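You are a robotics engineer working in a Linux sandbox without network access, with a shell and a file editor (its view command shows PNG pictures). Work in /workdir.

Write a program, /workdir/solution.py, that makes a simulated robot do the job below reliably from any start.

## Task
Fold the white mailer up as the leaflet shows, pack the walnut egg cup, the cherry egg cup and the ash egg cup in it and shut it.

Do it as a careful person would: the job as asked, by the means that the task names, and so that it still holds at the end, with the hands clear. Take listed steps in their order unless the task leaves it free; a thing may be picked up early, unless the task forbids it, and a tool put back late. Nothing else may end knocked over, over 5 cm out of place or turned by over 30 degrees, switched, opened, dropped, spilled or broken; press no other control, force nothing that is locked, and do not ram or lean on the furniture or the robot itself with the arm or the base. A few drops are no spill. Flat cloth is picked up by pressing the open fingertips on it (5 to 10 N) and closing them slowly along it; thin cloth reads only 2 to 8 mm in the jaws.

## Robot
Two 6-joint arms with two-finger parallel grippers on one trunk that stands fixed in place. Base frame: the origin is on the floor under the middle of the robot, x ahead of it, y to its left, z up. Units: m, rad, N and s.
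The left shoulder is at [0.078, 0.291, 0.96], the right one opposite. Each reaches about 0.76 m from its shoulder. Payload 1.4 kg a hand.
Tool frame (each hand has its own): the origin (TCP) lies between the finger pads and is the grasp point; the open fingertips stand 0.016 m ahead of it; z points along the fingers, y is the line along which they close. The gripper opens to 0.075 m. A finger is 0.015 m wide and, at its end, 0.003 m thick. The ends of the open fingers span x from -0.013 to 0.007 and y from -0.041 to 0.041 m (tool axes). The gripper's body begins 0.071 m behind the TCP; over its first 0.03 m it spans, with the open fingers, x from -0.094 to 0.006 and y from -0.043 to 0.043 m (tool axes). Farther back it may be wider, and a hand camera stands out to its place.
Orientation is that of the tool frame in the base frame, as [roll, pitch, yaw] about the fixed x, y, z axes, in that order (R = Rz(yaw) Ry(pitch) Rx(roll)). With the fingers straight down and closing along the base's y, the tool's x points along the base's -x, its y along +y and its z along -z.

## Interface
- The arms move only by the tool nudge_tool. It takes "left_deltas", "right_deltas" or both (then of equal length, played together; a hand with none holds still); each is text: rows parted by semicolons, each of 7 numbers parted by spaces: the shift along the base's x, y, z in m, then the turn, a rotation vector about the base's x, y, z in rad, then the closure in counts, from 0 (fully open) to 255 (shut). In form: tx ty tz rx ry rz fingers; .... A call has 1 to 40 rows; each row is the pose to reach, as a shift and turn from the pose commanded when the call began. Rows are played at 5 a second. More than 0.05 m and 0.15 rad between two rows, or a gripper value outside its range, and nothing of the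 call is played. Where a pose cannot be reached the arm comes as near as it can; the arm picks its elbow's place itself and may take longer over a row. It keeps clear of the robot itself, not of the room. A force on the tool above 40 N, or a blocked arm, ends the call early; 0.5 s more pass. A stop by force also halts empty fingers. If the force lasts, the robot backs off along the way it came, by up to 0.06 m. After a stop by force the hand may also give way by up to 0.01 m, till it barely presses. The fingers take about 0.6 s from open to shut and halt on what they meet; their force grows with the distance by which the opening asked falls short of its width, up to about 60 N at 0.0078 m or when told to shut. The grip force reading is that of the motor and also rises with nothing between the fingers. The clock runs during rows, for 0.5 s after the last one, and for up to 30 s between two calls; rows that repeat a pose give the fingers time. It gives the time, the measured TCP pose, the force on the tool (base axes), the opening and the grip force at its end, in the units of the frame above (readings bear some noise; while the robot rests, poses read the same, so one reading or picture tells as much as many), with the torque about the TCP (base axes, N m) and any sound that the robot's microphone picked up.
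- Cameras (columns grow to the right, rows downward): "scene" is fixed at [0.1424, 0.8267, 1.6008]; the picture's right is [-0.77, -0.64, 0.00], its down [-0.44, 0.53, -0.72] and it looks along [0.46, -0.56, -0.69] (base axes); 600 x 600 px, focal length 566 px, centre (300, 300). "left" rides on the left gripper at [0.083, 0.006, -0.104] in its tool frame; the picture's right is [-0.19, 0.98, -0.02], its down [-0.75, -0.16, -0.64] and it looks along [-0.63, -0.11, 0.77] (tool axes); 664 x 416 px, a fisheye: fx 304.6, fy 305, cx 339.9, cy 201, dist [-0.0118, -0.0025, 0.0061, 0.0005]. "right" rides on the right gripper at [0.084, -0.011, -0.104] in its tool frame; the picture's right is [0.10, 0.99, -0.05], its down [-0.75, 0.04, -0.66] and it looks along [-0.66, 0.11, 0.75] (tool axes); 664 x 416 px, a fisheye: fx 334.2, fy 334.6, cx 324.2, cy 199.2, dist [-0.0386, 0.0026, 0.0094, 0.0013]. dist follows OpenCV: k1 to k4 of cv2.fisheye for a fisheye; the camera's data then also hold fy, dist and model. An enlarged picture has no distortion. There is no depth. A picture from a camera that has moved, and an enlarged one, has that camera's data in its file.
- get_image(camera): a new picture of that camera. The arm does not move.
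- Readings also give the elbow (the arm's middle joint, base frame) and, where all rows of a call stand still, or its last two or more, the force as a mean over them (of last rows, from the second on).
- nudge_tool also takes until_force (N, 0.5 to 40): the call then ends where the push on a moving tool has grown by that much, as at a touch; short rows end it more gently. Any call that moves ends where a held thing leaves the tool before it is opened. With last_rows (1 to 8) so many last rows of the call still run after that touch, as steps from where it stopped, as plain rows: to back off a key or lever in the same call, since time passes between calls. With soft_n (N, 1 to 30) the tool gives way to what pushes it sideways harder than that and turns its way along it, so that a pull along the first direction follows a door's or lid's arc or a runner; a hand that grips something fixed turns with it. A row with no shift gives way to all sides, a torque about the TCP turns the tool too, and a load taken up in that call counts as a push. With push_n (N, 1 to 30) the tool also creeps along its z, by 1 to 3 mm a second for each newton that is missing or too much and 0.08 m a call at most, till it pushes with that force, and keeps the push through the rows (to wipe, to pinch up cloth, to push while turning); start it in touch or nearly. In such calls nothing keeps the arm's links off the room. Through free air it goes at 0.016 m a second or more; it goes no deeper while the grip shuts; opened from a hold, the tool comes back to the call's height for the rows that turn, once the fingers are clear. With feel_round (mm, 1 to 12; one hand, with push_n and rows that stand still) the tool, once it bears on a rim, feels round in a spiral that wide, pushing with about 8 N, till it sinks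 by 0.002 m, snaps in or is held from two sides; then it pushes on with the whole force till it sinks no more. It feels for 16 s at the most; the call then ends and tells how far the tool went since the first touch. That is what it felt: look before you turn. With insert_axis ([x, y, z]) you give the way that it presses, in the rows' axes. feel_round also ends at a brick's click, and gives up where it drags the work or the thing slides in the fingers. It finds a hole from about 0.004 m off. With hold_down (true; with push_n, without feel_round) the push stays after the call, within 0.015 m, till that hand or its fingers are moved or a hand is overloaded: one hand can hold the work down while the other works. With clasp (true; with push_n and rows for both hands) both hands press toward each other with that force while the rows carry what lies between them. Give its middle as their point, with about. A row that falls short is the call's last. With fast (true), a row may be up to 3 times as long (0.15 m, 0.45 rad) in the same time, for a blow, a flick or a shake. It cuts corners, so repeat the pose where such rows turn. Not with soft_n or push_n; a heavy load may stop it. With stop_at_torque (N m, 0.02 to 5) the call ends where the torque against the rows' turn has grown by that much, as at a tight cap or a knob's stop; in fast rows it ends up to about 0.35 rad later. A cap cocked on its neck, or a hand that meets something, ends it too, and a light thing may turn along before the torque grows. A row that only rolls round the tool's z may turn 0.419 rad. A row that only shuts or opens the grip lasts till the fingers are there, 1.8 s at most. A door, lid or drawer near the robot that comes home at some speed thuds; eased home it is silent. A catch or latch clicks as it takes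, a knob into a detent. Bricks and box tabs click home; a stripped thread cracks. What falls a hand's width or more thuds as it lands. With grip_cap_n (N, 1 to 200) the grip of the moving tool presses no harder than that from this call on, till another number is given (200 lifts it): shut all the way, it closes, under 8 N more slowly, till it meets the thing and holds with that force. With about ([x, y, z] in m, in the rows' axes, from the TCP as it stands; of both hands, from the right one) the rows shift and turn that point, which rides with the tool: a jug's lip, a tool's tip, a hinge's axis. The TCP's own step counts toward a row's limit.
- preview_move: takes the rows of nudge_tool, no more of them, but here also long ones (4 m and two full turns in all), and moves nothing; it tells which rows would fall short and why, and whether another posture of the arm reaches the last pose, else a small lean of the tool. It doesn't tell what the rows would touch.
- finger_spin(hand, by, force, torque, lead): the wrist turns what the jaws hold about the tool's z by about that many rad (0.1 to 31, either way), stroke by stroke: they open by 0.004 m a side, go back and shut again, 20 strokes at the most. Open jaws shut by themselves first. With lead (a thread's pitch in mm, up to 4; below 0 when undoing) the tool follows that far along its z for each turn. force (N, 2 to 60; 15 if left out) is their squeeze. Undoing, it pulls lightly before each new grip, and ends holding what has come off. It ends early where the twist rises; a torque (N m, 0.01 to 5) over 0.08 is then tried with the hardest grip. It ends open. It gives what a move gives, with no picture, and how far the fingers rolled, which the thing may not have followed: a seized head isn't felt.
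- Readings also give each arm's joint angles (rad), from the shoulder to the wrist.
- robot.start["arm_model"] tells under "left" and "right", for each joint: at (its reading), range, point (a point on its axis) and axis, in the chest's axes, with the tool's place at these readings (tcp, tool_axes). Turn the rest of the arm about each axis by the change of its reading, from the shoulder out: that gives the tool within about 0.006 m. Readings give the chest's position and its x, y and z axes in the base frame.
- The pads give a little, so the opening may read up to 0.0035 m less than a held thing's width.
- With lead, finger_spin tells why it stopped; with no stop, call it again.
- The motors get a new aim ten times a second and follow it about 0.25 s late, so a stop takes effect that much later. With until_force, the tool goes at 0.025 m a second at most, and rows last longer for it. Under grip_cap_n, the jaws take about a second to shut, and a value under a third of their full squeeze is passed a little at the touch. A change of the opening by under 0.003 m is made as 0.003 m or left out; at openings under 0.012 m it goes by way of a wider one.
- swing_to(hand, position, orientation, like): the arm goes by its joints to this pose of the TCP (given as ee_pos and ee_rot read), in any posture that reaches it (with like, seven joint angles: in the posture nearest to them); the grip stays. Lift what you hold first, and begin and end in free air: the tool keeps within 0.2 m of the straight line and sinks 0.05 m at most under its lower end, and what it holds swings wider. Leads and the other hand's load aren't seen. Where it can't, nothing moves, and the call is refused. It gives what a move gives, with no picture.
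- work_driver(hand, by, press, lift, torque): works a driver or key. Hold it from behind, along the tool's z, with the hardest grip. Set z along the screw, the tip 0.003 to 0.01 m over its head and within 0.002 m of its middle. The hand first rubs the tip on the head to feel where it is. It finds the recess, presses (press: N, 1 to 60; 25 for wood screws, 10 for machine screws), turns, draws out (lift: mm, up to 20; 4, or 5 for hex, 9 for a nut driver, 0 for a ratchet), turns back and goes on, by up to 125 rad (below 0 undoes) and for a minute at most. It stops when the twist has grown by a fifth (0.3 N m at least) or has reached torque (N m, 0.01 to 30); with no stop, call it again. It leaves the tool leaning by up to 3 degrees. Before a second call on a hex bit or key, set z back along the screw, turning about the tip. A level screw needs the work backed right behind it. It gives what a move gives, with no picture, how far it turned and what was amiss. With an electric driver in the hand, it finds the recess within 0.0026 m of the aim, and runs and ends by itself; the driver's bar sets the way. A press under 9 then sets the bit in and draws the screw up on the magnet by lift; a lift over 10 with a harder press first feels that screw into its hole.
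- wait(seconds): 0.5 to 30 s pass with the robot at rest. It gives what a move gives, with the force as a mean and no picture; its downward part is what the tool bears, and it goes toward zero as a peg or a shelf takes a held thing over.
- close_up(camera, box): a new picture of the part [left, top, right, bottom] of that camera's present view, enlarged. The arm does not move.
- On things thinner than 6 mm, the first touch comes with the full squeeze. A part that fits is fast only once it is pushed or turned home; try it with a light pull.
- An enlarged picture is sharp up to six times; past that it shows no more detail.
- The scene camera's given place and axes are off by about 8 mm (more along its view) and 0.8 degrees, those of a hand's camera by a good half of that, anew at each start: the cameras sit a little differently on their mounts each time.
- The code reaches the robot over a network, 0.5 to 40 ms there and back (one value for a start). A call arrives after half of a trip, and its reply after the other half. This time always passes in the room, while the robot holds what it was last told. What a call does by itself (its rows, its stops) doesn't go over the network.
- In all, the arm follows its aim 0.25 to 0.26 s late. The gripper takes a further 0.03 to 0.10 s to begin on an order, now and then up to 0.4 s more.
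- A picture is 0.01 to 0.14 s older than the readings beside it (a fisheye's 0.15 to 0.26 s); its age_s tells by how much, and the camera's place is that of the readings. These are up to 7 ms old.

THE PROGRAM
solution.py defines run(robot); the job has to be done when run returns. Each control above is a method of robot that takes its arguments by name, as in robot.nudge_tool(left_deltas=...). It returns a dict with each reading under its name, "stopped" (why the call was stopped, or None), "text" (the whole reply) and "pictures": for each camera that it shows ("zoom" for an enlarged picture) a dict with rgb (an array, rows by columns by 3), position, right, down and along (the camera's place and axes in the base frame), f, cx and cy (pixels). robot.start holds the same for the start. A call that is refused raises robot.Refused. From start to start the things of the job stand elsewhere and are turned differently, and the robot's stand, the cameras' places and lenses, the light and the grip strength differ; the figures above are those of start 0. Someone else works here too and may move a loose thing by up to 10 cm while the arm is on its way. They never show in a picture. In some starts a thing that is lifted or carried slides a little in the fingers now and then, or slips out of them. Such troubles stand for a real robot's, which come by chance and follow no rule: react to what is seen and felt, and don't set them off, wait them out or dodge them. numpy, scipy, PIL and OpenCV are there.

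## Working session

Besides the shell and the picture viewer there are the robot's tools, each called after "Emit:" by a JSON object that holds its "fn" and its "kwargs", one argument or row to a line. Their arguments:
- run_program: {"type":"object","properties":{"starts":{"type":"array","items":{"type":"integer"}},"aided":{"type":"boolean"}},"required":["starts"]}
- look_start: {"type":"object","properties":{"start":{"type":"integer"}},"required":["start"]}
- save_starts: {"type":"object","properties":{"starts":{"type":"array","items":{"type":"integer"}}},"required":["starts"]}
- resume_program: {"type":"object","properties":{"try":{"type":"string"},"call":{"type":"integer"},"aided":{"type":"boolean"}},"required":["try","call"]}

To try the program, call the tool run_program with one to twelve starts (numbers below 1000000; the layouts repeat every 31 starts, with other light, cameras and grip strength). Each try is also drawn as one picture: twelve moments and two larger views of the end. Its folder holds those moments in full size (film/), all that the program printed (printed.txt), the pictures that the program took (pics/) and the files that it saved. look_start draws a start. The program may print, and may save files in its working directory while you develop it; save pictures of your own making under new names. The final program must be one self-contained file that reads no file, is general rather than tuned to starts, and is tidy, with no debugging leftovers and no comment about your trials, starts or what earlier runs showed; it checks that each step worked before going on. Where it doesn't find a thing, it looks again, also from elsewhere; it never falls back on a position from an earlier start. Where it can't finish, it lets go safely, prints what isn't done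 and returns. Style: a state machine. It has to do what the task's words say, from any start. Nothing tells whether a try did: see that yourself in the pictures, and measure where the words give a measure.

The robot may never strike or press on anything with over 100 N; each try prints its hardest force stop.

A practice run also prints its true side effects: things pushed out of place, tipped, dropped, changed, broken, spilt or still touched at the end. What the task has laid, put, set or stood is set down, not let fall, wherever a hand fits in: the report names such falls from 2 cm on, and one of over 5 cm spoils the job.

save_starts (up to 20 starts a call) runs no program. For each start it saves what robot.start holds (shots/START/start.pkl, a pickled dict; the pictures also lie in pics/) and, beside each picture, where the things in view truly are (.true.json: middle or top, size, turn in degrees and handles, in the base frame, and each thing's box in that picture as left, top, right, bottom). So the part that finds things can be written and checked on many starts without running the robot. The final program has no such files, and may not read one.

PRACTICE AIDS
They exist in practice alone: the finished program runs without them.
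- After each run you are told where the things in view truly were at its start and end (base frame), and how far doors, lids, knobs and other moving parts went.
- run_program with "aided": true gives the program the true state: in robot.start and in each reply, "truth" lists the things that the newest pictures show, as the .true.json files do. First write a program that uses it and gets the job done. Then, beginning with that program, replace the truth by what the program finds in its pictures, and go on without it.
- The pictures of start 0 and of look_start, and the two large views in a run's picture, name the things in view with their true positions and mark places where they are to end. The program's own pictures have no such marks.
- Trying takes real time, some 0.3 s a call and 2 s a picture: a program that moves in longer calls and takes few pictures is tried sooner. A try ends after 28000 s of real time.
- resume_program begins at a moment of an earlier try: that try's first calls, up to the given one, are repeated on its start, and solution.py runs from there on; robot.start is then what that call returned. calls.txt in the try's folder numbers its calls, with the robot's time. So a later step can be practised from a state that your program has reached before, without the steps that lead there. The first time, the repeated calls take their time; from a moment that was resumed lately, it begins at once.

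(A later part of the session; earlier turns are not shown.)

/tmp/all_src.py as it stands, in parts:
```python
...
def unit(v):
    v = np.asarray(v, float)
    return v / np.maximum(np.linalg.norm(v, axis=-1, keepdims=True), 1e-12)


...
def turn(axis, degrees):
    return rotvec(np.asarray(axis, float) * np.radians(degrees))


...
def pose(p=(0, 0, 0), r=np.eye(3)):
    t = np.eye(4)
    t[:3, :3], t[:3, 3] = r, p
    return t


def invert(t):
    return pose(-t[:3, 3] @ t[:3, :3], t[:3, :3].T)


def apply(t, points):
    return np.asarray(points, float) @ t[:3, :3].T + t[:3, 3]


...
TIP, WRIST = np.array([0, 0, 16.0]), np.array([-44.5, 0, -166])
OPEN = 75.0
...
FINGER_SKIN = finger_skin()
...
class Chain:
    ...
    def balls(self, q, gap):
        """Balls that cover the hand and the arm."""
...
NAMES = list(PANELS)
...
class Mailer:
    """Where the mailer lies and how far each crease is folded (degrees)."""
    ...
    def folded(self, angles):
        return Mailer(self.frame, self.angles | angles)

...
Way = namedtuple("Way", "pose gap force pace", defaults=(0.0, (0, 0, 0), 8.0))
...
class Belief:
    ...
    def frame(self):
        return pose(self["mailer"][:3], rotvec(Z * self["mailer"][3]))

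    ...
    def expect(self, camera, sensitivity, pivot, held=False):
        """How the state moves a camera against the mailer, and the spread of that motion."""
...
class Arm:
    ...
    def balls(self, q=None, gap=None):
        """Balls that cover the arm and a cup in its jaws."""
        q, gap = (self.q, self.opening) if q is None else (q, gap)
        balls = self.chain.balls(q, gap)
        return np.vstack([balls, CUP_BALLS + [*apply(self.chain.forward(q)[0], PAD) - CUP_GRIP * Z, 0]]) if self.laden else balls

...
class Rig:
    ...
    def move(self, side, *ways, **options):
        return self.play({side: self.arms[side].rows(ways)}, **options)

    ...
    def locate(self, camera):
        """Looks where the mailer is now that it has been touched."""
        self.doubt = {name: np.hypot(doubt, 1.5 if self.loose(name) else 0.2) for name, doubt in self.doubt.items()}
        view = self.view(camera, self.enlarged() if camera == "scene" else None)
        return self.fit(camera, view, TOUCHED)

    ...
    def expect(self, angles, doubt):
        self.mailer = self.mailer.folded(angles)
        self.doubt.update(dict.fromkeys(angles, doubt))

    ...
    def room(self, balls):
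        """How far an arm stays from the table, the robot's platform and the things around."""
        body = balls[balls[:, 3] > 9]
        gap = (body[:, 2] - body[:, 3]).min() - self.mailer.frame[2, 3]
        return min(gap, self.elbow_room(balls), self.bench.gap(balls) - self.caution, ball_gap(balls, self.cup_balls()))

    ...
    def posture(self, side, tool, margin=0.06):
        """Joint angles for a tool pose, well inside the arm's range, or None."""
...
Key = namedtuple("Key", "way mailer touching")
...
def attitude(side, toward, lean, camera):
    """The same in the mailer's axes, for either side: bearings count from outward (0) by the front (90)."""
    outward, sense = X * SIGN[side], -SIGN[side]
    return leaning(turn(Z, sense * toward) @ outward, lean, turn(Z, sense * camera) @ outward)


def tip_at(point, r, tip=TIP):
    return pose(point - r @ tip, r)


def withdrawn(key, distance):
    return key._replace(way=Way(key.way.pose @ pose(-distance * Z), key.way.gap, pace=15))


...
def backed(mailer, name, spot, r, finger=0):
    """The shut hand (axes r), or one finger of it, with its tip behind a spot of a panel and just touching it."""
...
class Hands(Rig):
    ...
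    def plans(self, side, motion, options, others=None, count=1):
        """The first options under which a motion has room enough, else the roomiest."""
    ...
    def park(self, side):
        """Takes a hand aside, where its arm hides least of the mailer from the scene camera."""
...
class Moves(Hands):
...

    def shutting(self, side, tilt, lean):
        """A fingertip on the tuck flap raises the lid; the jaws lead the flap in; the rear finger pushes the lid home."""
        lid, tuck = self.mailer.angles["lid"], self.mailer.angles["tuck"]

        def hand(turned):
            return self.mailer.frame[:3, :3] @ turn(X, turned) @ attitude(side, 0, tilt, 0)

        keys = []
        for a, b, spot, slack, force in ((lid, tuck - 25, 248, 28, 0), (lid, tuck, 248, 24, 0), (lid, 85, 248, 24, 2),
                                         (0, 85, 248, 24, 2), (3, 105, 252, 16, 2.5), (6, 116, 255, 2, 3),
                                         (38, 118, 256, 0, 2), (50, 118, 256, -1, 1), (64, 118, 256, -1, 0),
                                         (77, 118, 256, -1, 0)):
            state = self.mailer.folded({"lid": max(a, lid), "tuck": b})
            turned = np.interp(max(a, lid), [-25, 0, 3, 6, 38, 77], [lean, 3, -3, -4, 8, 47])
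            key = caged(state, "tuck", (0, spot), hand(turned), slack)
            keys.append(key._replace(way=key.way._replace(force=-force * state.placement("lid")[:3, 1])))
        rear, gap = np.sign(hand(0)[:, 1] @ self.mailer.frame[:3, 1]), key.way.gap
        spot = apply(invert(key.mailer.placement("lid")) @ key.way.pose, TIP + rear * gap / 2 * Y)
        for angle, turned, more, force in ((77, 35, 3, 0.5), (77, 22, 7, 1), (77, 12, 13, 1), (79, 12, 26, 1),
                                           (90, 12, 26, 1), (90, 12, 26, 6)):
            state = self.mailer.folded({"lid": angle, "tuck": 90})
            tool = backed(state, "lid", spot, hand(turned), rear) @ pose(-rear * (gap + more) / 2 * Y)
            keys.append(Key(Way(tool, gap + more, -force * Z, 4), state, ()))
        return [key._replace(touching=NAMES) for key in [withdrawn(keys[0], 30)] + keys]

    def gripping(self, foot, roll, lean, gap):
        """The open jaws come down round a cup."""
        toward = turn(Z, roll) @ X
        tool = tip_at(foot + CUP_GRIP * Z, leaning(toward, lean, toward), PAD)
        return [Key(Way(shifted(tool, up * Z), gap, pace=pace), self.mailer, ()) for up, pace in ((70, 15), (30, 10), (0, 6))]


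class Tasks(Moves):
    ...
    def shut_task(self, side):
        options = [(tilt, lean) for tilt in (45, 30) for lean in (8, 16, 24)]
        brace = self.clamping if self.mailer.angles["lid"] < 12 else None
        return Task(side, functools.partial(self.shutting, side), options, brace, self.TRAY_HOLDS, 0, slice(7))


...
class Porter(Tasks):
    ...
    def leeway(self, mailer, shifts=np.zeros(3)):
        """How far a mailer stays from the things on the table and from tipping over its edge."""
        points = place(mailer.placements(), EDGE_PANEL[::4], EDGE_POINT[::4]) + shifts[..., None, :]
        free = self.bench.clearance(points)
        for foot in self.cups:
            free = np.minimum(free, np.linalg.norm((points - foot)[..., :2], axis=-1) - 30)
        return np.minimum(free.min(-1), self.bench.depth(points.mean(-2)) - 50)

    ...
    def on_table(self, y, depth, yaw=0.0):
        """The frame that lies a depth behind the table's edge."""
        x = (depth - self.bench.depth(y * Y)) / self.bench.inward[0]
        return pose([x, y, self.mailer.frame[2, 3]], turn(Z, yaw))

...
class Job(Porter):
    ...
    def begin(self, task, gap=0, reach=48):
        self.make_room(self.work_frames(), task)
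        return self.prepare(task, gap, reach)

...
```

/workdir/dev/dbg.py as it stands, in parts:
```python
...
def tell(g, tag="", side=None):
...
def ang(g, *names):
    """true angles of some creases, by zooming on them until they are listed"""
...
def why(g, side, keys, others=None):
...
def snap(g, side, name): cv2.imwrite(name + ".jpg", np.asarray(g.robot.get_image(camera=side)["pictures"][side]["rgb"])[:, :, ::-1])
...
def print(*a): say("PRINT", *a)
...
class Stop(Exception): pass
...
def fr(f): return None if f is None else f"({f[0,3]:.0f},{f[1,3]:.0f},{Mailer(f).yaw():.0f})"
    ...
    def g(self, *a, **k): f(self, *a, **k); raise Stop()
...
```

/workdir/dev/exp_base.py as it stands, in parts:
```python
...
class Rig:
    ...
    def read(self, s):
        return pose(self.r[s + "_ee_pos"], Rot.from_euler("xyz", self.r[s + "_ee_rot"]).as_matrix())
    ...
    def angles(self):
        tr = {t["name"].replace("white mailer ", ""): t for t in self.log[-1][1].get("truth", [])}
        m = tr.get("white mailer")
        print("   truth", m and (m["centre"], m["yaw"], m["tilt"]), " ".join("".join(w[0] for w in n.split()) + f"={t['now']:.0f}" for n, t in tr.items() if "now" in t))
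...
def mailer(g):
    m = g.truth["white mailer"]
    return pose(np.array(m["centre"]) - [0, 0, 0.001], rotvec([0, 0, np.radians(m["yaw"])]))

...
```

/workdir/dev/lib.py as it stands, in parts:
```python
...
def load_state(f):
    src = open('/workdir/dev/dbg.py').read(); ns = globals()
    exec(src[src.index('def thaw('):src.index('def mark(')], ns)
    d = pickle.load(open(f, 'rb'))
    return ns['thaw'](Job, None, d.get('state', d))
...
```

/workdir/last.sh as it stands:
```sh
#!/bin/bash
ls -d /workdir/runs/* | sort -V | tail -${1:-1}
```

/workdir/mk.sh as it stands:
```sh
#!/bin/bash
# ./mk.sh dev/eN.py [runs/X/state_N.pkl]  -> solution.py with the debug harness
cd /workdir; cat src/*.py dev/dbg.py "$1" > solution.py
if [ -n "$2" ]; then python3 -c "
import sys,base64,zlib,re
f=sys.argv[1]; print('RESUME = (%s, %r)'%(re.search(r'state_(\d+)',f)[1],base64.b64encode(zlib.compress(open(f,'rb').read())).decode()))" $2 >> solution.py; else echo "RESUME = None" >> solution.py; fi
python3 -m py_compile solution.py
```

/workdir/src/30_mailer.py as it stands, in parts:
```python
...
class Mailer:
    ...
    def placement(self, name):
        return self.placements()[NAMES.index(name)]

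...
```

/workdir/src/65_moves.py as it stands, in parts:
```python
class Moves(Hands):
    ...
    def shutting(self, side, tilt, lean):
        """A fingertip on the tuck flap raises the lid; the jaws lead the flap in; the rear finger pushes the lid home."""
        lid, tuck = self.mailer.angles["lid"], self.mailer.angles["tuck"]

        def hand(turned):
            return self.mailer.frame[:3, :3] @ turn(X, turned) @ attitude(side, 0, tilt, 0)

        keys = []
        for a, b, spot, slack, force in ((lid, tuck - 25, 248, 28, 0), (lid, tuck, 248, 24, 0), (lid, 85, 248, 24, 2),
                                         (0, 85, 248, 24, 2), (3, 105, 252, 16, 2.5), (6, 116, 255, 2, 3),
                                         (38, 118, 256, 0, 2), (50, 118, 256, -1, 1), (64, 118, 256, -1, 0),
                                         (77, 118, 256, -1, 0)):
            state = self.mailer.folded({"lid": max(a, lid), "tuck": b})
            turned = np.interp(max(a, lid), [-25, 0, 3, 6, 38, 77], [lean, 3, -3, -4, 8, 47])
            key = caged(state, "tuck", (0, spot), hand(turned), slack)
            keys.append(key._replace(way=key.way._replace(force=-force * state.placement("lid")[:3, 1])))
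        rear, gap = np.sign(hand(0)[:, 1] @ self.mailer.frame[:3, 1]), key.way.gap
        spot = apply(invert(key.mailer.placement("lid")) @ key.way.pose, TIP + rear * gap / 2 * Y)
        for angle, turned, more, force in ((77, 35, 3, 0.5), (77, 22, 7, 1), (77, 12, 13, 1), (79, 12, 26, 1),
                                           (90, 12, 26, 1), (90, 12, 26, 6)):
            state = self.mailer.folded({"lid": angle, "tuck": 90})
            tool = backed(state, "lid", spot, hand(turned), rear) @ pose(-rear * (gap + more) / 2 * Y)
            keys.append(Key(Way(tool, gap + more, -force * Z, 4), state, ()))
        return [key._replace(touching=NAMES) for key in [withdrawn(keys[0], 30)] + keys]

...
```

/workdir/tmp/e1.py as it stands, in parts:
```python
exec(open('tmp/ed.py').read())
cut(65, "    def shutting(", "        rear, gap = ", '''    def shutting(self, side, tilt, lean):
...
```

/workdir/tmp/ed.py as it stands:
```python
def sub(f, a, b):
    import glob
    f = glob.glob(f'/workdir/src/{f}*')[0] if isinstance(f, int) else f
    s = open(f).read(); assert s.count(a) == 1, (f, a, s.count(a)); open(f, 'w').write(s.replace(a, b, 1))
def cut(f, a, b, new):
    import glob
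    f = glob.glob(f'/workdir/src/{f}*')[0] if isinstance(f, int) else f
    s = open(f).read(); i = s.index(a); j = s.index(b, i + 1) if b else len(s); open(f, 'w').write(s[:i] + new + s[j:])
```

View /workdir/runs/064_start12/film.png

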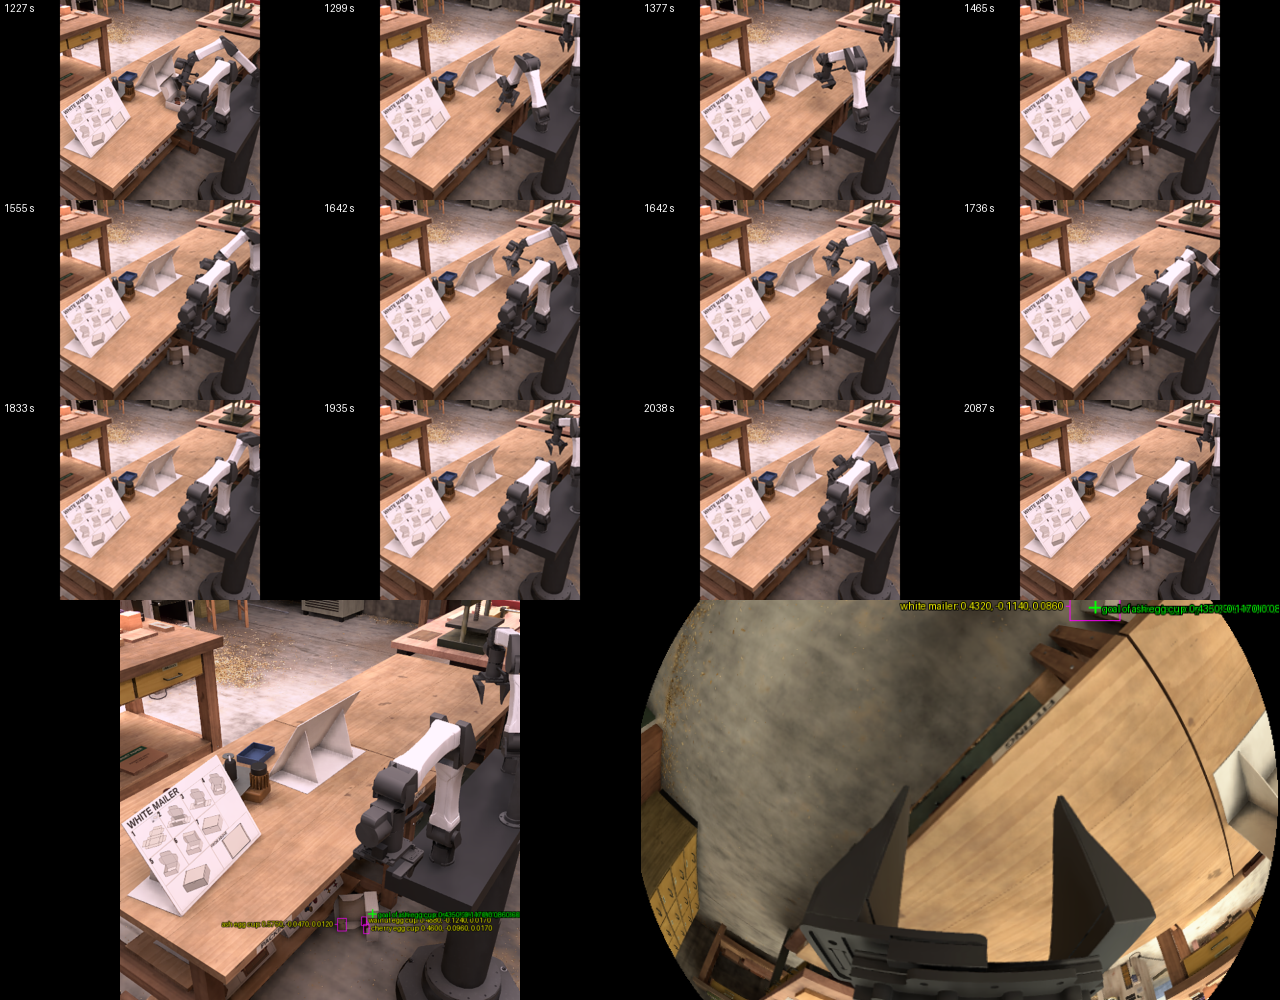

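```bash
cd /workdir && for d in runs/061_start14 runs/062_start2 runs/062_start11 runs/062_start4; do echo == $d; sed -n '/MARK fold_tuck/,/MARK pack/p;/MARK shut/,$p' $d/out.txt | cut -c1-170 | head -16; done; ls runs | grep -E "^0(48|49|50|51)"; cut -c1-150 runs/051_start13/out.txt | tail -30
```

```text
== runs/061_start14
=== MARK fold_tuck t=0 real=1729 call 355
[358] look l 0.67x514 1.4s box=[407  36 746],-94,0 est=[398.3  32.1 745.7],-94.8  lid=?/-6
[361] look r 0.89x286 0.1s box=[409  33 746],-95,0 est=[402.8  32.3 746.1],-95.4 
[367] look r 0.78x566 5.0s box=[411  33 746],-95,0 est=[403.5  34.1 746.1],-95.4  lid=-30/-31 tuck=64/62
[369] look r 0.80x477 1.7s box=[411  33 746],-95,0 est=[404.4  31.8 746.1],-95.0  back=89/90 lid=?/-29 tuck=64/61
-- fold_tuck 369
=== MARK pack t=0 real=1840 call 369
=== MARK shut t=0 real=1945 call 410
[412] look r 0.83x284 0.7s box=[412  33 746],-95,0 est=[404.9  30.4 745.9],-95.9  rw=91/93
[416] look l 0.84x302 0.1s box=[417  33 746],-96,0 est=[409.4  29.5 746.2],-96.7  tuck=64/63
[426] look l 0.77x778 5.0s box=[422  31 746],-96,0 est=[415.7  26.5 746.1],-97.2  front=89/90 back=91/90 lid=91/90~25 tuck=89/90~4 rw=?/90~4
[428] look l 0.70x675 4.9s box=[422  31 746],-96,0 est=[415.1  27.7 746. ],-96.5 
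[430] look l 0.77x665 4.7s box=[422  31 746],-96,0 est=[416.6  28.4 746.1],-97.4 
-- shut 430
=== MARK leave t=0 real=2089 call 430
PRINT The mailer is folded, packed and shut.
== runs/062_start2
=== MARK fold_tuck t=0 real=1543 call 337
[340] look l 0.68x442 1.3s box=[458  37 734],-93,0 est=[453.3  40.2 732.3],-91.9  lw=91/91
[343] look r 0.86x289 0.1s box=[460  36 734],-92,0 est=[456.3  42.7 732.6],-91.7  lid=-3/-3 rw=88/88
[349] look r 0.76x517 5.3s box=[462  36 734],-92,0 est=[458.9  41.5 732.5],-92.0  lid=?/-31 tuck=?/63
[351] look r 0.86x530 0.6s box=[462  36 734],-92,0 est=[459.4  39.4 732.5],-92.0  back=89/90 rw=88/90
-- fold_tuck 351
=== MARK pack t=0 real=1644 call 351
=== MARK shut t=0 real=1746 call 402
[405] look r 0.81x447 1.0s box=[462  36 734],-92,0 est=[458.8  40.4 732.7],-92.1  rw=88/90
[409] look l 0.80x351 0.4s box=[467  36 734],-92,0 est=[465.   37.1 733.3],-92.5  tuck=63/62 lw=91/89
[420] look l 0.82x531 4.7s box=[472  34 734],-93,0 est=[466.7  38.1 733.4],-91.7  front=89/90 back=91/90 lid=91/90~25 tuck=89/90~4
[422] look l 0.75x814 4.3s box=[472  34 734],-93,0 est=[471.2  37.9 733.3],-92.6 
[424] look l 0.72x736 4.7s box=[472  34 734],-93,0 est=[470.4  37.  733.1],-92.5  lw=91/91~4
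[426] look l 0.85x501 2.0s box=[472  34 734],-93,0 est=[469.8  38.  733.2],-92.5  tuck=89/83
-- shut 426
=== MARK leave t=0 real=1904 call 426
== runs/062_start11
=== MARK fold_tuck t=0 real=1580 call 342
[345] look r 0.89x281 0.1s box=[375  46 749],-91,0 est=[376.6  42.7 748.7],-91.0  tuck=-0/-1
[351] look r 0.79x612 5.3s box=[377  46 749],-91,0 est=[378.9  42.9 748.5],-91.5  back=89/90 lid=?/-30 tuck=?/62
[353] look r 0.75x559 2.5s box=[377  46 749],-91,0 est=[379.3  42.1 748.5],-91.4 
[355] look r 0.81x596 4.0s box=[377  46 749],-91,0 est=[377.   43.6 748.5],-90.9  tuck=?/58 lw=90/94
-- fold_tuck 355
=== MARK pack t=0 real=1694 call 355
=== MARK shut t=0 real=1790 call 393
[395] look r 0.75x448 1.4s box=[379  49 749],-92,0 est=[379.2  44.5 748.6],-91.7 
[398] look l 0.90x306 0.1s box=[382  49 749],-92,0 est=[383.   43.1 748.8],-92.2 
[409] look l 0.74x754 4.5s box=[384  49 749],-92,0 est=[387.7  44.7 748.8],-92.1  back=91/90 lid=91/90~25 tuck=89/90~4 rw=?/90~4
[411] look l 0.90x702 1.5s box=[384  49 749],-92,0 est=[386.8  43.5 748.9],-91.8  lid=91/92 lw=90/89~4
-- shut 411
=== MARK leave t=0 real=1920 call 411
PRINT The mailer is folded, packed and shut.
=== MARK end call 412
== runs/062_start4
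=== MARK fold_tuck t=0 real=1599 call 342
[344] look r 0.90x255 0.1s box=[405  55 744],-86,0 est=[399.7  45.7 744.7],-86.0  lid=-4/-3
[350] look r 0.87x616 1.2s box=[407  56 744],-85,0 est=[398.9  46.4 744.7],-86.3  back=89/90 lid=?/-31 tuck=?/60
-- fold_tuck 350
=== MARK pack t=0 real=1678 call 350
=== MARK shut t=0 real=1788 call 398
[401] look r 0.84x414 0.3s box=[408  56 744],-86,0 est=[399.3  47.7 744.7],-85.8 
[406] look l 0.82x268 0.2s box=[410  58 744],-85,0 est=[403.3  47.5 745.1],-85.4  lw=91/90
[417] look l 0.75x700 4.8s box=[414  56 744],-84,0 est=[409.1  47.3 744.9],-84.6  front=89/90 back=91/90 lid=91/90~25 tuck=89/90~4 rw=94/90~4
[419] look l 0.81x705 4.2s box=[414  56 744],-84,0 est=[409.   48.  744.9],-84.5  lid=91/-51 tuck=89/61~4 rw=94/94~4
[421] look l FAILED 4.7s box=[414  56 744],-84,0 est=[409.   48.  744.9],-84.5  lid=91/-51~8 tuck=89/61~8
[422] look s 0.65x569 4.2s box=[414  56 744],-84,0 est=[407.5  48.  744.8],-85.0  lid=91/-30~8 tuck=89/61~8
[424] look l FAILED 6.8s box=[414  56 744],-84,0 est=[407.5  48.  744.8],-85.0  lid=91/-30~9 tuck=89/61~9
[425] look s 0.69x450 5.0s box=[414  56 744],-84,0 est=[407.5  47.5 744.7],-85.0  lid=91/-30~9 tuck=89/61~9
[427] look l FAILED 6.8s box=[414  56 744],-84,0 est=[407.5  47.5 744.7],-85.0  lid=91/-30~9 tuck=89/61~9
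[428] look s 0.68x372 4.2s box=[414  56 744],-84,0 est=[407.6  47.5 744.7],-85.0  lid=91/-30~9 tuck=89/61~9
048_start13
049_start13
050_start13
051_start13
plat 25, card 34, card 39, card 45, card 48, card 49, card 49
[435] lid=-1 tuck=97 l tip=[ -0.7  45.9 174. ] aim=[ -0.   46.3 176.8] F=[2. 3. 1.] o=50 box=[413  13 746],-88,0  back=91 lid=-1 tuck=97
[438] lid=73 tuck=124 l tip=[  3.5 -33.2  69.6] aim=[ -0.  -34.8  64.1] F=[0. 1. 2.] o=34 box=[419   9 746],-88,0  lid=73 tuck=124
[439] lid=72 tuck=113 l tip=[  2.6 -33.5  72.4] aim=[ -0.  -38.   67.5] F=[1. 0. 0.] o=37 box=[420   9 746],-88,0  tuck=113
[440] lid=73 tuck=102 l tip=[  1.7 -39.6  73.3] aim=[ -0.  -41.7  71.1] F=[-2. -1.  1.] o=41 box=[417  11 746],-88,0  tuck=102
[441] lid=76 tuck=100 l tip=[  0.6 -49.9  70.8] aim=[ -0.  -52.8  70.1] F=[0. 1. 1.] o=60 box=[417  11 746],-89,0  lid=76 tuck=100
[442] lid=86 tuck=93 l tip=[  1.1 -52.4  56.5] aim=[ -0.  -55.5  54.2] F=[-0. -1.  1.] o=60 box=[417  11 746],-89,0  front=89 lid=86 tuck=93
[443] lid=91 tuck=89 l tip=[ -2.9 -57.2  49.7] aim=[ -0.  -55.5  54.2] F=[1. 1. 5.] o=60 box=[417  11 746],-89,0  lid=91 tuck=89
[445] lid=91 tuck=89 box=[422  12 746],-89,0 est=[409.1  12.6 743.1],-87.8  lid=91/-29 tuck=89/60
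[454] lid=? tuck=? box=[422  12 746],-89,0 est=[409.1  12.6 743.1],-87.8 
=== MARK end call 454
```

```bash
cd /workdir && cat > tmp/q.py <<'E'
exec(open('tmp/ed.py').read())
cut(65,"        for a, b, spot, slack, force in ((lid, tuck - 25","            state = self.mailer.folded({\"lid\": max(a, lid)",
"""        for a, b, spot, slack, force in ((lid, tuck - 20, 263, 28, 0), (lid, tuck, 263, 24, 0), (lid, 85, 263, 20, 0),
                                         (0, 90, 262, 16, 0), (3, 104, 260, 12, 0), (6, 116, 257, 1, 1),
                                         (22, 118, 256, 0, 1), (38, 118, 256, 0, 1), (50, 118, 256, -1, 0.5),
                                         (64, 118, 256, -1, 0), (77, 118, 256, -1, 0)):
""")
E
python3 tmp/q.py
cat > dev/t.py <<'E'
def experiment(g):
    global G; G = g
    keys = g.begin(g.shut_task("left"), OPEN, 30)
    for i, k in enumerate(keys):
        if i == 7: g.park("right"); tell(g, "parked " + ang(g, "lid", "tuck"), "left")
        if i: g.move("left", k.way); tell(g, f"k{i} {k.mailer.angles['lid']:.0f},{k.mailer.angles['tuck']:.0f} " + ang(g, "lid", "tuck"), "left")
        if i in (3, 6, 8):
            g.expect({n: k.mailer.angles[n] for n in ("lid", "tuck")}, 10); g.locate("left")
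        if i in (4, 6, 9, 11): snap(g, "left", f"s{i}")
        if i in (6, 7, 8) and g.robot.truth["tuck flap"]["now"] < 100: return
E
./mk.sh dev/t.py runs/062_start12/state_358.pkl && echo ok
```

```text
ok
```

Emit:
{"fn": "resume_program", "kwargs": {
  "try": "062_start12",
  "call": 358,
  "aided": true
}}

```text
start 12: the program ran to its end; ended at 1263 s after 17 calls; force stops 0; side effects: order box front is still touched; order box lid is still touched; order box flap is still touched; order box right dust is still touched; picture: runs/065_start12/film.png
truly, at the start (base frame, m): white mailer middle [0.441, 0.21, 0.731], turned -93.0 degrees; walnut egg cup middle [0.607, 0.022, 0.75], turned 84.0 degrees; white mailer inside top [0.445, 0.21, 0.732], turned -93.0 degrees; cherry egg cup middle [0.579, -0.083, 0.75], turned 55.0 degrees; ash egg cup middle [0.526, -0.112, 0.75], turned 124.0 degrees; white mailer front wall middle [0.356, 0.215, 0.731], turned to 0.0 degrees (shut 90.0, open 0.0); white mailer left front ear middle [0.363, 0.329, 0.731], turned to -0.0 degrees (shut 90.0, open 0.0); white mailer right front ear middle [0.351, 0.101, 0.731], turned to -0.0 degrees (shut 90.0, open 0.0); white mailer left outer wall middle [0.447, 0.328, 0.731], turned to 0.0 degrees (shut 90.0, open 0.0); white mailer right outer wall middle [0.434, 0.092, 0.731], turned to 0.0 degrees (shut 90.0, open 0.0); white mailer left wall top middle [0.449, 0.357, 0.731], turned to 0.0 degrees (shut 90.0, open 0.0); white mailer right wall top middle [0.433, 0.063, 0.731], turned to 0.0 degrees (shut 90.0, open 0.0); white mailer back wall middle [0.526, 0.205, 0.731], turned to -0.0 degrees (shut 90.0, open 0.0); white mailer left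 inner wall middle [0.45, 0.386, 0.731], turned to 0.0 degrees (shut 90.0, open 0.0); white mailer right inner wall middle [0.431, 0.034, 0.731], turned to 0.0 degrees (shut 90.0, open 0.0); white mailer left back ear middle [0.531, 0.319, 0.731], turned to 0.0 degrees (shut 90.0, open 0.0)
truly, at the end (base frame, m): white mailer middle [0.473, 0.054, 0.731], turned -86.0 degrees; walnut egg cup middle [0.49, 0.056, 0.752], turned 82.0 degrees; cherry egg cup middle [0.461, 0.095, 0.752], turned 144.0 degrees; ash egg cup middle [0.471, 0.003, 0.752], turned -165.0 degrees; white mailer tuck flap middle [0.475, 0.054, 0.899], turned to 64.2 degrees (shut 90.0, open 0.0); white mailer front wall middle [0.415, 0.049, 0.758], turned to 91.4 degrees (shut 90.0, open 0.0); white mailer right wall top middle [0.48, -0.035, 0.785], turned to 86.8 degrees (shut 90.0, open 0.0); white mailer right inner wall middle [0.48, -0.032, 0.759], turned to 92.4 degrees (shut 90.0, open 0.0); white mailer lid middle [0.514, 0.057, 0.84], turned to 15.3 degrees (shut 90.0, open 0.0); white mailer right outer wall middle [0.48, -0.037, 0.758], turned to 89.5 degrees (shut 90.0, open 0.0); white mailer right lid wing middle [0.501, -0.027, 0.837], turned to 90.1 degrees (shut 90.0, open 0.0); white mailer left lid wing middle [0.488, 0.137, 0.837], turned to 93.6 degrees (shut 90.0, open 0.0); white mailer back wall middle [0.531, 0.058, 0.758], turned to 90.9 degrees (shut 90.0, open 0.0); white mailer left inner wall middle [0.466, 0.14, 0.759], turned to 91.7 degrees (shut 90.0, open 0.0); white mailer left wall top middle [0.466, 0.142, 0.785], turned to 87.6 degrees (shut 90.0, open 0.0); white mailer left outer wall middle [0.466, 0.145, 0.758], turned to 89.5 degrees (shut 90.0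, open 0.0)
truly, parts that move: white mailer front wall turns from 90 (shut) to 0 (open) degrees: 0 at the start, 0 to 91.4 on the way, 91.4 at the end; white mailer left front ear turns from 90 (shut) to 0 (open) degrees: -0 at the start, -0 to 89.5 on the way, 89.5 at the end; white mailer right front ear turns from 90 (shut) to 0 (open) degrees: -0 at the start, -0 to 89.5 on the way, 89.5 at the end; white mailer left outer wall turns from 90 (shut) to 0 (open) degrees: 0 at the start, 0 to 89.5 on the way, 89.5 at the end; white mailer right outer wall turns from 90 (shut) to 0 (open) degrees: 0 at the start, 0 to 89.5 on the way, 89.5 at the end; white mailer left wall top turns from 90 (shut) to 0 (open) degrees: 0 at the start, 0 to 87.6 on the way, 87.6 at the end; white mailer right wall top turns from 90 (shut) to 0 (open) degrees: 0 at the start, 0 to 86.8 on the way, 86.8 at the end; white mailer back wall turns from 90 (shut) to 0 (open) degrees: -0 at the start, -0 to 91 on the way, 90.9 at the end
```

```bash
cd /workdir; cut -c1-190 $(./last.sh)/out.txt | head -70
```

```text
[361] look r 0.78x535 1.1s box=[471  53 731],-86,0 est=[466.4  55.4 730.9],-85.8 
[365] look l 0.85x321 0.1s box=[473  54 731],-86,0 est=[470.5  54.5 731.1],-85.7  lw=94/92
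[366] k1 -28,40 lid=-27 tuck=61 l tip=[  0.8 140.4 201.7] aim=[  0.  139.  200.8] F=[1. 4. 1.] o=59 box=[473  54 731],-86,0 
[367] k2 -28,60 lid=-27 tuck=61 l tip=[ -0.2 129.7 197.6] aim=[ -0.  129.2 198. ] F=[0. 3. 1.] o=71 box=[473  54 731],-86,0 
[368] k3 -28,85 lid=-25 tuck=72 l tip=[ -0.9 124.1 195.5] aim=[ -0.  119.2 189.4] F=[1. 3. 1.] o=75 box=[473  54 731],-86,0  lid=-25 tuck=72
[369] look l 0.82x262 2.2s box=[473  54 731],-86,0 est=[470.9  54.7 731.1],-85.6  lid=-25/-25 tuck=71/70
[370] k4 0,90 lid=3 tuck=80 l tip=[  2.   50.9 180.1] aim=[  0.3  48.6 174.4] F=[-0. -2.  1.] o=53 box=[473  54 731],-86,0  back=91 lid=3 tuck=80
[372] k5 3,104 lid=12 tuck=80 l tip=[  4.1  44.  171.2] aim=[  0.3  42.  161.1] F=[-0. -3.  0.] o=48 box=[473  54 731],-86,0  lid=12
[373] k6 6,116 lid=15 tuck=64 l tip=[  6.2  44.2 169.5] aim=[  0.3  34.  153.2] F=[0. 5. 4.] o=33 box=[473  54 731],-86,0  lid=15 tuck=64
[374] look l FAILED 1.9s box=[473  54 731],-86,0 est=[470.9  54.7 731.1],-85.6  lid=15/6~10 tuck=64/116~10
=== MARK end call 375
```

```bash
cd /workdir && cat > tmp/q2.py <<'E'
exec(open('dev/lib.py').read())
for f in ['runs/062_start12/state_358.pkl','runs/057_start7/state_396.pkl']:
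    g=load_state(f); m0=g.mailer; print(f, np.degrees(g.arms['left'].chain.limits).round().tolist())
    for yaw in (-90,-60,-30,0):
      for y in (40,-40):
        g.mailer=Mailer(g.on_table(y,100 if yaw==-90 else 115,yaw),m0.angles); out=[]
        for tilt in (45,30,15,0):
            def ok(a,p):
                r=g.mailer.frame[:3,:3]@turn(X,a)@attitude('left',0,tilt,0)
                q=g.posture('left',tip_at(apply(g.mailer.frame,p),r))
                return q is not None and g.room(g.arms['left'].chain.balls(q,60))>4
            rng=lambda p:(lambda l:(min(l),max(l)) if l else (99,99))([a for a in range(-80,81,5) if ok(a,p)])
            out.append(f"t{tilt}: {rng([0,100,160])[0]},{rng([0,35,150])[0]},{rng([0,-30,65])[1]}")
        hp=g.plans('right',functools.partial(g.clamping,'right'),g.TRAY_HOLDS)
        print(fr(g.mailer.frame), round(g.leeway(g.mailer)), ' | '.join(out), [round(p.margin) for p in hp])
E
OMP_NUM_THREADS=1 python3 tmp/q2.py
```

```text
runs/062_start12/state_358.pkl [[-148.0, 173.0], [-88.0, 118.0], [2.0, 175.0], [-88.0, 88.0], [2.0, 178.0], [-118.0, 118.0]]
(445,40,-90) 71 t45: 0,-20,60 | t30: 5,-10,60 | t15: 15,0,60 | t0: 25,10,70 [15]
(445,-40,-90) 71 t45: 5,-15,65 | t30: 15,0,65 | t15: 25,10,65 | t0: 40,25,75 [15]
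(460,40,-60) 70 t45: -35,-65,70 | t30: -10,-30,80 | t15: 10,-5,80 | t0: 35,20,80 [15]
(460,-40,-60) 75 t45: -30,-75,80 | t30: 0,-20,80 | t15: 25,15,80 | t0: 65,75,99 [15]
(460,40,-30) 75 t45: -80,-80,80 | t30: -80,-80,80 | t15: -35,-65,50 | t0: 99,99,99 []
(460,-40,-30) 75 t45: -80,-80,80 | t30: -80,-80,50 | t15: 99,-80,5 | t0: 99,99,99 []
(460,40,0) 65 t45: -80,-80,50 | t30: -80,-80,30 | t15: -80,-80,10 | t0: -80,-80,-10 []
(460,-40,0) 65 t45: -80,-80,25 | t30: -80,-80,10 | t15: -80,-80,-5 | t0: -80,-80,-25 []
runs/057_start7/state_396.pkl [[-148.0, 173.0], [-88.0, 118.0], [2.0, 175.0], [-88.0, 88.0], [2.0, 178.0], [-118.0, 118.0]]
(382,40,-90) 72 t45: -15,-30,50 | t30: -5,-20,55 | t15: 5,-10,55 | t0: 10,0,55 [15]
(388,-40,-90) 72 t45: -10,-30,50 | t30: 5,-15,55 | t15: 15,0,55 | t0: 30,15,55 [15]
(397,40,-60) 83 t45: -60,-75,50 | t30: -30,-50,55 | t15: -10,-25,65 | t0: 15,0,80 [15]
(403,-40,-60) 68 t45: -65,-80,55 | t30: -20,-50,60 | t15: 10,-5,70 | t0: 50,45,60 [15]
(397,40,-30) 77 t45: -80,-80,70 | t30: -80,-80,80 | t15: -60,-75,60 | t0: -10,-40,30 []
(403,-40,-30) 77 t45: -80,-80,75 | t30: -80,-80,60 | t15: -75,-80,25 | t0: 99,99,-20 []
(397,40,0) 67 t45: -75,-75,55 | t30: -80,-80,40 | t15: -80,-80,25 | t0: -80,-80,10 []
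(403,-40,0) 67 t45: -75,-75,30 | t30: -80,-80,15 | t15: -80,-80,5 | t0: -80,-80,-10 []
```

```bash
cd /workdir && cat > tmp/q2.py <<'E'
exec(open('dev/lib.py').read())
g=load_state('runs/062_start12/state_358.pkl')
keys=g.shutting('left',45,16)
for k in keys:
    t=k.way.pose; rear=np.sign(t[:3,1]@g.mailer.frame[:3,1])
    print(round(k.mailer.angles['lid']),round(k.mailer.angles['tuck']),round(k.way.gap,1),apply(invert(k.mailer.placement('lid'))@t,TIP+rear*k.way.gap/2*Y), apply(invert(g.mailer.frame)@t,TIP))
E
OMP_NUM_THREADS=1 python3 tmp/q2.py; sed -n 1,200p src/30_mailer.py
```

```text
-28 40 58.8 [-21.21 315.25  -8.2 ] [-21.21 134.48 220.81]
-28 40 58.8 [  0.   300.06 -23.01] [  0.   140.32 200.41]
-28 60 71.7 [  0.   297.54 -20.14] [  0.   130.39 197.77]
-28 85 75.0 [ -0.   286.27 -16.31] [ -0.   120.1  189.21]
0 90 53.2 [ -0.   233.68 -16.2 ] [ -0.    49.   174.43]
3 104 47.7 [  0.   217.14 -12.38] [  0.    42.41 161.08]
6 116 32.8 [  0.   210.18  -1.72] [  0.    34.45 153.2 ]
22 118 32.5 [  0.   203.68  -1.45] [  0.    10.11 139.42]
38 118 35.7 [  0.   196.41  -2.12] [  0.    -8.72 119.98]
50 118 34.7 [  0.   196.91  -1.25] [  0.   -21.38 104.37]
64 118 34.7 [  0.   196.91  -1.25] [  0.   -31.13  83.53]
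77 118 34.7 [ -0.   196.91  -1.25] [ -0.   -35.42  62.6 ]
77 90 37.7 [  0.   196.91  -2.84] [  0.   -38.67  66.02]
77 90 41.7 [ -0.   196.91  -3.47] [ -0.   -42.42  69.64]
77 90 47.7 [  0.   196.91  -3.84] [  0.   -46.33  72.86]
79 90 60.7 [ -0.   196.91  -3.91] [ -0.   -53.45  68.7 ]
90 90 60.7 [ -0.   196.91  -4.15] [ -0.   -55.9   52.85]
90 90 60.7 [ -0.   196.91  -4.15] [ -0.   -55.9   52.85]
# ---------------------------------------------------------------- the mailer's cut
# Mailer frame: origin on the table under the floor's middle, x to the right, y toward the lid, z up.

CARD = 1.5
HALF_WIDTH, HALF_DEPTH, WALL = 90.7, 58.6, 53.5


def arc(centre, radius, start, end):
    return [(centre[0] + radius * np.cos(a), centre[1] + radius * np.sin(a))
            for a in np.radians(np.linspace(start, end, 5))]


def mirrored(half):
    return half + [(-x, y) for x, y in half[::-1]]


class Panel:
    """A stiff piece of the blank, hinged on its parent at a crease through `at`; `out` points away from it."""

    def __init__(self, parent, at, out, outline):
        self.parent = parent
        self.at, self.out = np.array([*at, CARD / 2]), np.array([*out, 0.0])
        self.axis = np.cross(self.out, Z)
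        self.outline = np.array(outline, float)


def cut_panels():
    w, d, top = HALF_WIDTH, HALF_DEPTH, HALF_DEPTH + WALL
    notch = arc((0, -112.6), 10.8, 0, 80)
    panels = {
        "floor": Panel(None, (0, 0), (1, 0), mirrored([(w, -d), (w, d)])),
        "front": Panel("floor", (0, -d), (0, -1), mirrored([(88.4, -d), (88.4, -112.6)] + notch)),
        "back": Panel("floor", (0, d), (0, 1), mirrored([(88.4, d), (88.4, top)])),
        "lid": Panel("back", (0, top), (0, 1), mirrored([(82.4, top), (82.4, 225.8)])),
        "tuck": Panel("lid", (0, 225.8), (0, 1), mirrored([(79, 225.8)] + arc((57, 253), 22, 0, 90))),
    }
    ear = np.array([(88.4, 60.7), (139, 60.7), (143, 64.7), (143, 94.8), (118, 108.6), (88.4, 111)])
    inner = [(149.5, 56.2), (202.3, 53.3), (202.3, -53.3), (149.5, -56.2)]
    wing = [(82.4, 114), (92.5, 116.5), (103.6, 124.2), (110.4, 131.7), (128.6, 162.3), (128.6, 206), (82.4, 222)]
    for side, s in SIGN.items():
        for name, parent, at, outline in (
                ("front ear", "front", (88.4, -85), ear * (1, -1)),
                ("back ear", "back", (88.4, 85), ear),
                ("outer", "floor", (w, 0), [(w, -59), (144.9, -59), (144.9, 59), (w, 59)]),
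                ("top", side + " outer", (144.9, 0), [(144.9, -56), (149.5, -56), (149.5, 56), (144.9, 56)]),
                ("inner", side + " top", (149.5, 0), inner),
                ("wing", "lid", (82.4, 170), wing)):
            panels[f"{side} {name}"] = Panel(parent, (s * at[0], at[1]), (s, 0), np.array(outline) * (s, 1))
    return panels


PANELS = cut_panels()
NAMES = list(PANELS)
SLOTS = [np.array([(84.5, 18.5), (88, 18.5), (88, 43.2), (84.5, 43.2)]) * (a, b) for a in (-1, 1) for b in (-1, 1)]
MAP_SCALE, MAP_ORIGIN, MAP_SIZE = 4, np.array([220, 130]), 1760


def panel_map():
    """The flat blank as a picture of panel numbers (-1: no card)."""
    picture = np.full((MAP_SIZE, MAP_SIZE), -1, np.int16)
    for number, outline in [*enumerate(p.outline for p in PANELS.values()), *((-1, slot) for slot in SLOTS)]:
        cv2.fillPoly(picture, [np.round((outline + MAP_ORIGIN) * MAP_SCALE).astype(np.int32)], number)
    return picture


PANEL_MAP = panel_map()
PANEL_DISTANCE = np.array([ndimage.distance_transform_edt(PANEL_MAP[::MAP_SCALE, ::MAP_SCALE] != number)
                           for number in range(len(NAMES))], np.float32)
BLANK_DISTANCE = PANEL_DISTANCE.min(0)


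def panel_at(points):
    cell = np.clip((points[..., :2] + MAP_ORIGIN) * MAP_SCALE + 0.5, 0, MAP_SIZE - 1).astype(int)
    return PANEL_MAP[cell[..., 1], cell[..., 0]]


def edge_samples():
    """Points along all outlines: panel number, place, outward normal, and whether the card is cut there."""
    rows = []
    for number, outline in [*enumerate(p.outline for p in PANELS.values()), *((0, slot) for slot in SLOTS)]:
        for a, b in zip(outline, np.roll(outline, -1, 0)):
            count = int(np.linalg.norm(b - a) / 3.4)
            out = unit([b[1] - a[1], a[0] - b[0]])
            out *= -1 if panel_at((a + b) / 2 + 0.7 * out) == number else 1
            rows += [(number, *(a + (b - a) * (k + 0.5) / count), CARD / 2, *out, 0) for k in range(count)]
    rows = np.array(rows)
    return rows[:, 0].astype(int), rows[:, 1:4], rows[:, 4:], panel_at(rows[:, 1:4] + 0.7 * rows[:, 4:]) < 0


EDGE_PANEL, EDGE_POINT, EDGE_OUT, EDGE_CUT = edge_samples()


def carried_by(hinge):
    """Which panels move with a crease."""
    def hangs(name):
        return name is not None and (name == hinge or hangs(PANELS[name].parent))
    return np.array([hangs(name) for name in NAMES])


CARRIED = {name: carried_by(name) for name in NAMES}


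def place(placed, panel, points):
    return np.einsum("nij,nj->ni", placed[panel, :3, :3], points) + placed[panel, :3, 3]


def side_wall(side, outer=90.0, top=88.0, inner=92.0):
    return {side + " outer": outer, side + " top": top, side + " inner": inner}


class Mailer:
    """Where the mailer lies and how far each crease is folded (degrees)."""

    def __init__(self, frame, angles=None):
        self.frame, self.placed = frame, None
        self.angles = dict.fromkeys(NAMES[1:], 0.0) | (angles or {})

    def folded(self, angles):
        return Mailer(self.frame, self.angles | angles)

    def rolled(self, side, degrees):
        """The mailer with one side lifted off the table."""
        return Mailer(self.frame @ about(-100.0 * SIGN[side] * X, turn(Y, -SIGN[side] * degrees)), self.angles)

    def yaw(self):
        return np.degrees(np.arctan2(self.frame[1, 0], self.frame[0, 0]))

    def placements(self):
        """For each panel, the transform from the flat blank into the base frame."""
        if self.placed is None:
            placed = {"floor": self.frame}
            for name in NAMES[1:]:
                panel = PANELS[name]
                placed[name] = placed[panel.parent] @ about(panel.at, turn(panel.axis, self.angles[name]))
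            self.placed = np.array(list(placed.values()))
        return self.placed

    def placement(self, name):
        return self.placements()[NAMES.index(name)]

    def gap(self, balls, touching=()):
        """How far balls stay from the card; the fingers may meet the floor and the panels named."""
        placed = self.placements()
        local = (balls[:, :3] - placed[:, None, :3, 3]) @ placed[:, :3, :3]
        cell = np.clip(local[..., :2] + MAP_ORIGIN, 0, len(PANEL_DISTANCE[0]) - 1)
        column, row = np.round(cell).astype(int).transpose(2, 0, 1)
        beside = PANEL_DISTANCE[np.arange(len(NAMES))[:, None], row, column] + np.abs(local[..., :2] + MAP_ORIGIN - cell).max(-1)
        allowed = np.array([name in touching or self.lies(name) for name in NAMES])[:, None] & (balls[:, 3] < FINGER)
        return float(np.where(allowed, 999, np.hypot(beside, local[..., 2]) - balls[:, 3] - 1).min())

    def holds(self, point):
        return (np.abs(apply(invert(self.frame), point)[:2]) < (HALF_WIDTH, HALF_DEPTH)).all()

    def lies(self, name):
        return name == "floor" or self.angles[name] < 8 and self.lies(PANELS[name].parent)


def cast(placed, eye, rays):
    """Distance along each ray to each panel (inf where it misses)."""
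    turns, origins = placed[:, :3, :3], placed[:, :3, 3]
    start = np.einsum("pij,pi->pj", turns, eye - origins)[:, None]
    way = rays @ turns
    reach = (CARD / 2 - start[..., 2]) / np.where(np.abs(way[..., 2]) < 1e-6, 1e-6, way[..., 2])
    hit = panel_at(start + reach[..., None] * way) == np.arange(len(placed))[:, None]
    return np.where(hit & (reach > 0), reach, np.inf)
```

```bash
cd /workdir && cat > tmp/q.py <<'E'
exec(open('tmp/ed.py').read())
cut(65,"    def shutting(self","    def gripping(",'''    def lid_keys(self, side, tilt, table):
        """The jaws astride the tuck flap's crease. Each row: the lid's and the flap's angle, the hand's lean against the
        lid, where the rear fingertip is on the lid, the gap, and the force toward the hinge and on the lid's back."""
        keys = []
        for lid, tuck, lean, spot, gap, inward, down in table:
            state = self.mailer.folded({"lid": lid, "tuck": tuck})
            r = turn(X, lid + lean) @ attitude(side, 0, tilt, 0)
            rear = np.sign(r[1, 1])
            tool = backed(state, "lid", (0, spot), state.frame[:3, :3] @ r, rear) @ pose(-rear * gap / 2 * Y)
            keys.append(Key(Way(tool, gap, state.placement("lid")[:3, :3] @ [0, -inward, down], 4), state, NAMES))
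        return keys

    def catching(self, side, tilt, lean):
        """The rear finger raises the lid and slides down it, so that the front finger folds the tuck flap in."""
        lid, tuck = self.mailer.angles["lid"], self.mailer.angles["tuck"]
        folds = np.array([(tuck, -32, 200, OPEN, 0, 0.4), (tuck, -43, 188, OPEN, 0.5, 0.4), (78, -44, 177, OPEN, 1.7, 0.4),
                          (94, -42, 166, OPEN, 1.7, 0.4), (109, -36, 166, 65, 1.7, 0.4), (114, -32, 180, 51, 0.5, 0.4),
                          (118, -30, 197, 35, 0.5, 0.4)])
        table = [(max(lid + 10, 8), *row) for a, b in zip(folds, folds[1:]) for row in np.linspace(a, b, 4)[int(a is not folds[0]):]]
        keys = self.lid_keys(side, tilt, [(lid - 9, tuck, lean + 9 - lid if lid < 0 else lean, 204, OPEN, 0, 0)] + table)
        return [withdrawn(keys[0], 50)._replace(mailer=self.mailer, touching=())] + keys

    def shutting(self, side, tilt):
        """The jaws lead the tuck flap in behind the front wall and open; the rear finger pushes the lid home."""
        return self.lid_keys(side, tilt, [
            (38, 118, -30, 197, 35, 2, 0), (50, 118, -30, 197, 35, 1, 0), (64, 118, -30, 197, 35, 0, 0),
            (77, 118, -30, 197, 35, 0, 0), (77, 110, -42, 197, 38, 0, 0.5), (77, 100, -55, 197, 42, 0, 1),
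            (77, 100, -65, 197, 48, 0, 1), (79, 100, -67, 197, 61, 0, 1), (90, 90, -78, 197, 61, 0, 1),
            (90, 90, -78, 197, 61, 0, 6)])

''')
E
python3 tmp/q.py
cat > tmp/q2.py <<'E'
exec(open('dev/lib.py').read())
g=load_state('runs/062_start12/state_358.pkl')
keys=g.catching('left',45,-24)+g.shutting('left',45)
for k in keys:
    t=k.way.pose; rear=np.sign(t[:3,1]@g.mailer.frame[:3,1]); L=invert(k.mailer.placement('lid'))@t
    # tuck angle at which the front finger just touches
    skin=FINGER_SKIN[FINGER_SKIN[:,1]*rear<=0]; skin=np.vstack([skin,skin*[1,0,1]])-rear*k.way.gap/2*Y
    P=apply(L,skin)[:,1:]-[225.8,.75]; res=None
    for T in np.arange(170,40,-.5):
        f=np.array([np.cos(np.radians(T)),np.sin(np.radians(T))]); n=np.array([-f[1],f[0]])
        E=apply(invert(L),[0,*(np.array([225.8,.75])+49.2*f)]); tipd=(apply(L,TIP+6*X-rear*k.way.gap/2*Y)[1:]-[225.8,.75])
        zdir=unit(L[1:3,2]); o=(tipd-49.2*f)@zdir
        if o>0 and -rear*E[1]>k.way.gap/2: res=f"face T={T} o={o:.0f}";break
        if ((P@n>-.75)&(P@f<49.2)&(P@f>0)&(P@n<3)).any(): res=f"tip T={T} l={tipd@f:.0f}";break
    print(round(k.mailer.angles['lid']),round(k.mailer.angles['tuck']),round(k.way.gap,1),apply(L,TIP+rear*k.way.gap/2*Y)[1:], apply(invert(g.mailer.frame)@t,TIP)[1:],res)
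m0=g.mailer
for yaw in (-75,-65,-55):
    g.mailer=Mailer(g.on_table(40,115,yaw),m0.angles); print(yaw, why(g,'left',g.catching('left',45,-24)[::2]+g.shutting('left',45)[::3]))
E
OMP_NUM_THREADS=1 python3 tmp/q2.py
```

```text
-28 60 75.0 [237.21 -16.74] [ 99.03 171.4 ] None
-37 60 75.0 [204.    -5.07] [ 84.65 139.1 ] None
8 60 75.0 [196.    -2.47] [ 16.92 155.2 ] None
8 60 75.0 [192.    -2.69] [ 18.88 153.35] None
8 60 75.0 [188.    -2.89] [ 20.95 151.43] tip T=66.5 l=54
8 66 75.0 [184.33  -2.91] [ 21.6  147.98] tip T=74.0 l=54
8 72 75.0 [180.67  -2.93] [ 22.25 144.53] face T=79.5 o=7
8 78 75.0 [177.    -2.95] [ 22.91 141.08] tip T=85.0 l=53
8 83 75.0 [173.33  -2.91] [ 23.13 137.09] tip T=89.5 l=54
8 89 75.0 [169.67  -2.87] [ 23.35 133.09] tip T=93.5 l=55
8 94 75.0 [166.    -2.84] [ 23.58 129.1 ] tip T=97.0 l=56
8 99 71.7 [166.    -2.73] [ 24.17 127.1 ] tip T=102.0 l=57
8 104 68.3 [166.    -2.61] [ 24.85 125.18] tip T=106.5 l=57
8 109 65.0 [166.    -2.49] [ 25.63 123.34] tip T=111.0 l=57
8 111 60.3 [170.67  -2.41] [ 26.64 126.23] tip T=113.5 l=55
8 112 55.7 [175.33  -2.33] [ 27.71 129.21] tip T=116.0 l=51
8 114 51.0 [180.    -2.25] [ 28.84 132.28] tip T=118.5 l=48
8 115 45.7 [185.67  -2.21] [ 30.34 136.56] tip T=118.5 l=43
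8 117 40.3 [191.33  -2.16] [ 31.87 140.89] tip T=118.0 l=38
8 118 35.0 [197.    -2.12] [ 33.42 145.28] tip T=118.0 l=33
38 118 35 [197.    -2.12] [ -8.72 120.49] tip T=118.0 l=33
50 118 35 [197.    -2.12] [-21.02 105.05] tip T=118.0 l=33
64 118 35 [197.    -2.12] [-30.94  84.27] tip T=118.0 l=33
77 118 35 [197.    -2.12] [-35.4   63.36] tip T=118.0 l=33
77 110 38 [197.    -2.84] [-38.87  65.96] tip T=104.5 l=28
77 100 42 [197.    -3.47] [-42.63  69.61] tip T=84.0 l=24
77 100 48 [197.    -3.84] [-46.55  72.85] tip T=58.0 l=23
79 100 61 [197.    -3.91] [-53.67  68.69] tip T=43.0 l=35
90 90 61 [197.    -4.15] [-56.12  52.82] None
90 90 61 [197.    -4.15] [-56.12  52.82] None
-75 j2:-21!, card 30, card 31, card 27, card 22, card 16, card 13, card 14, card 20, card 30, card 31, card 31, card 45, card 49
-65 card 15, card 30, card 31, card 27, card 22, card 16, card 13, card 14, card 20, card 30, card 31, card 31, card 45, card 49
-55 card 15, card 30, card 31, card 27, card 22, card 16, card 13, card 14, card 20, card 30, card 31, card 31, card 45, card 49
```

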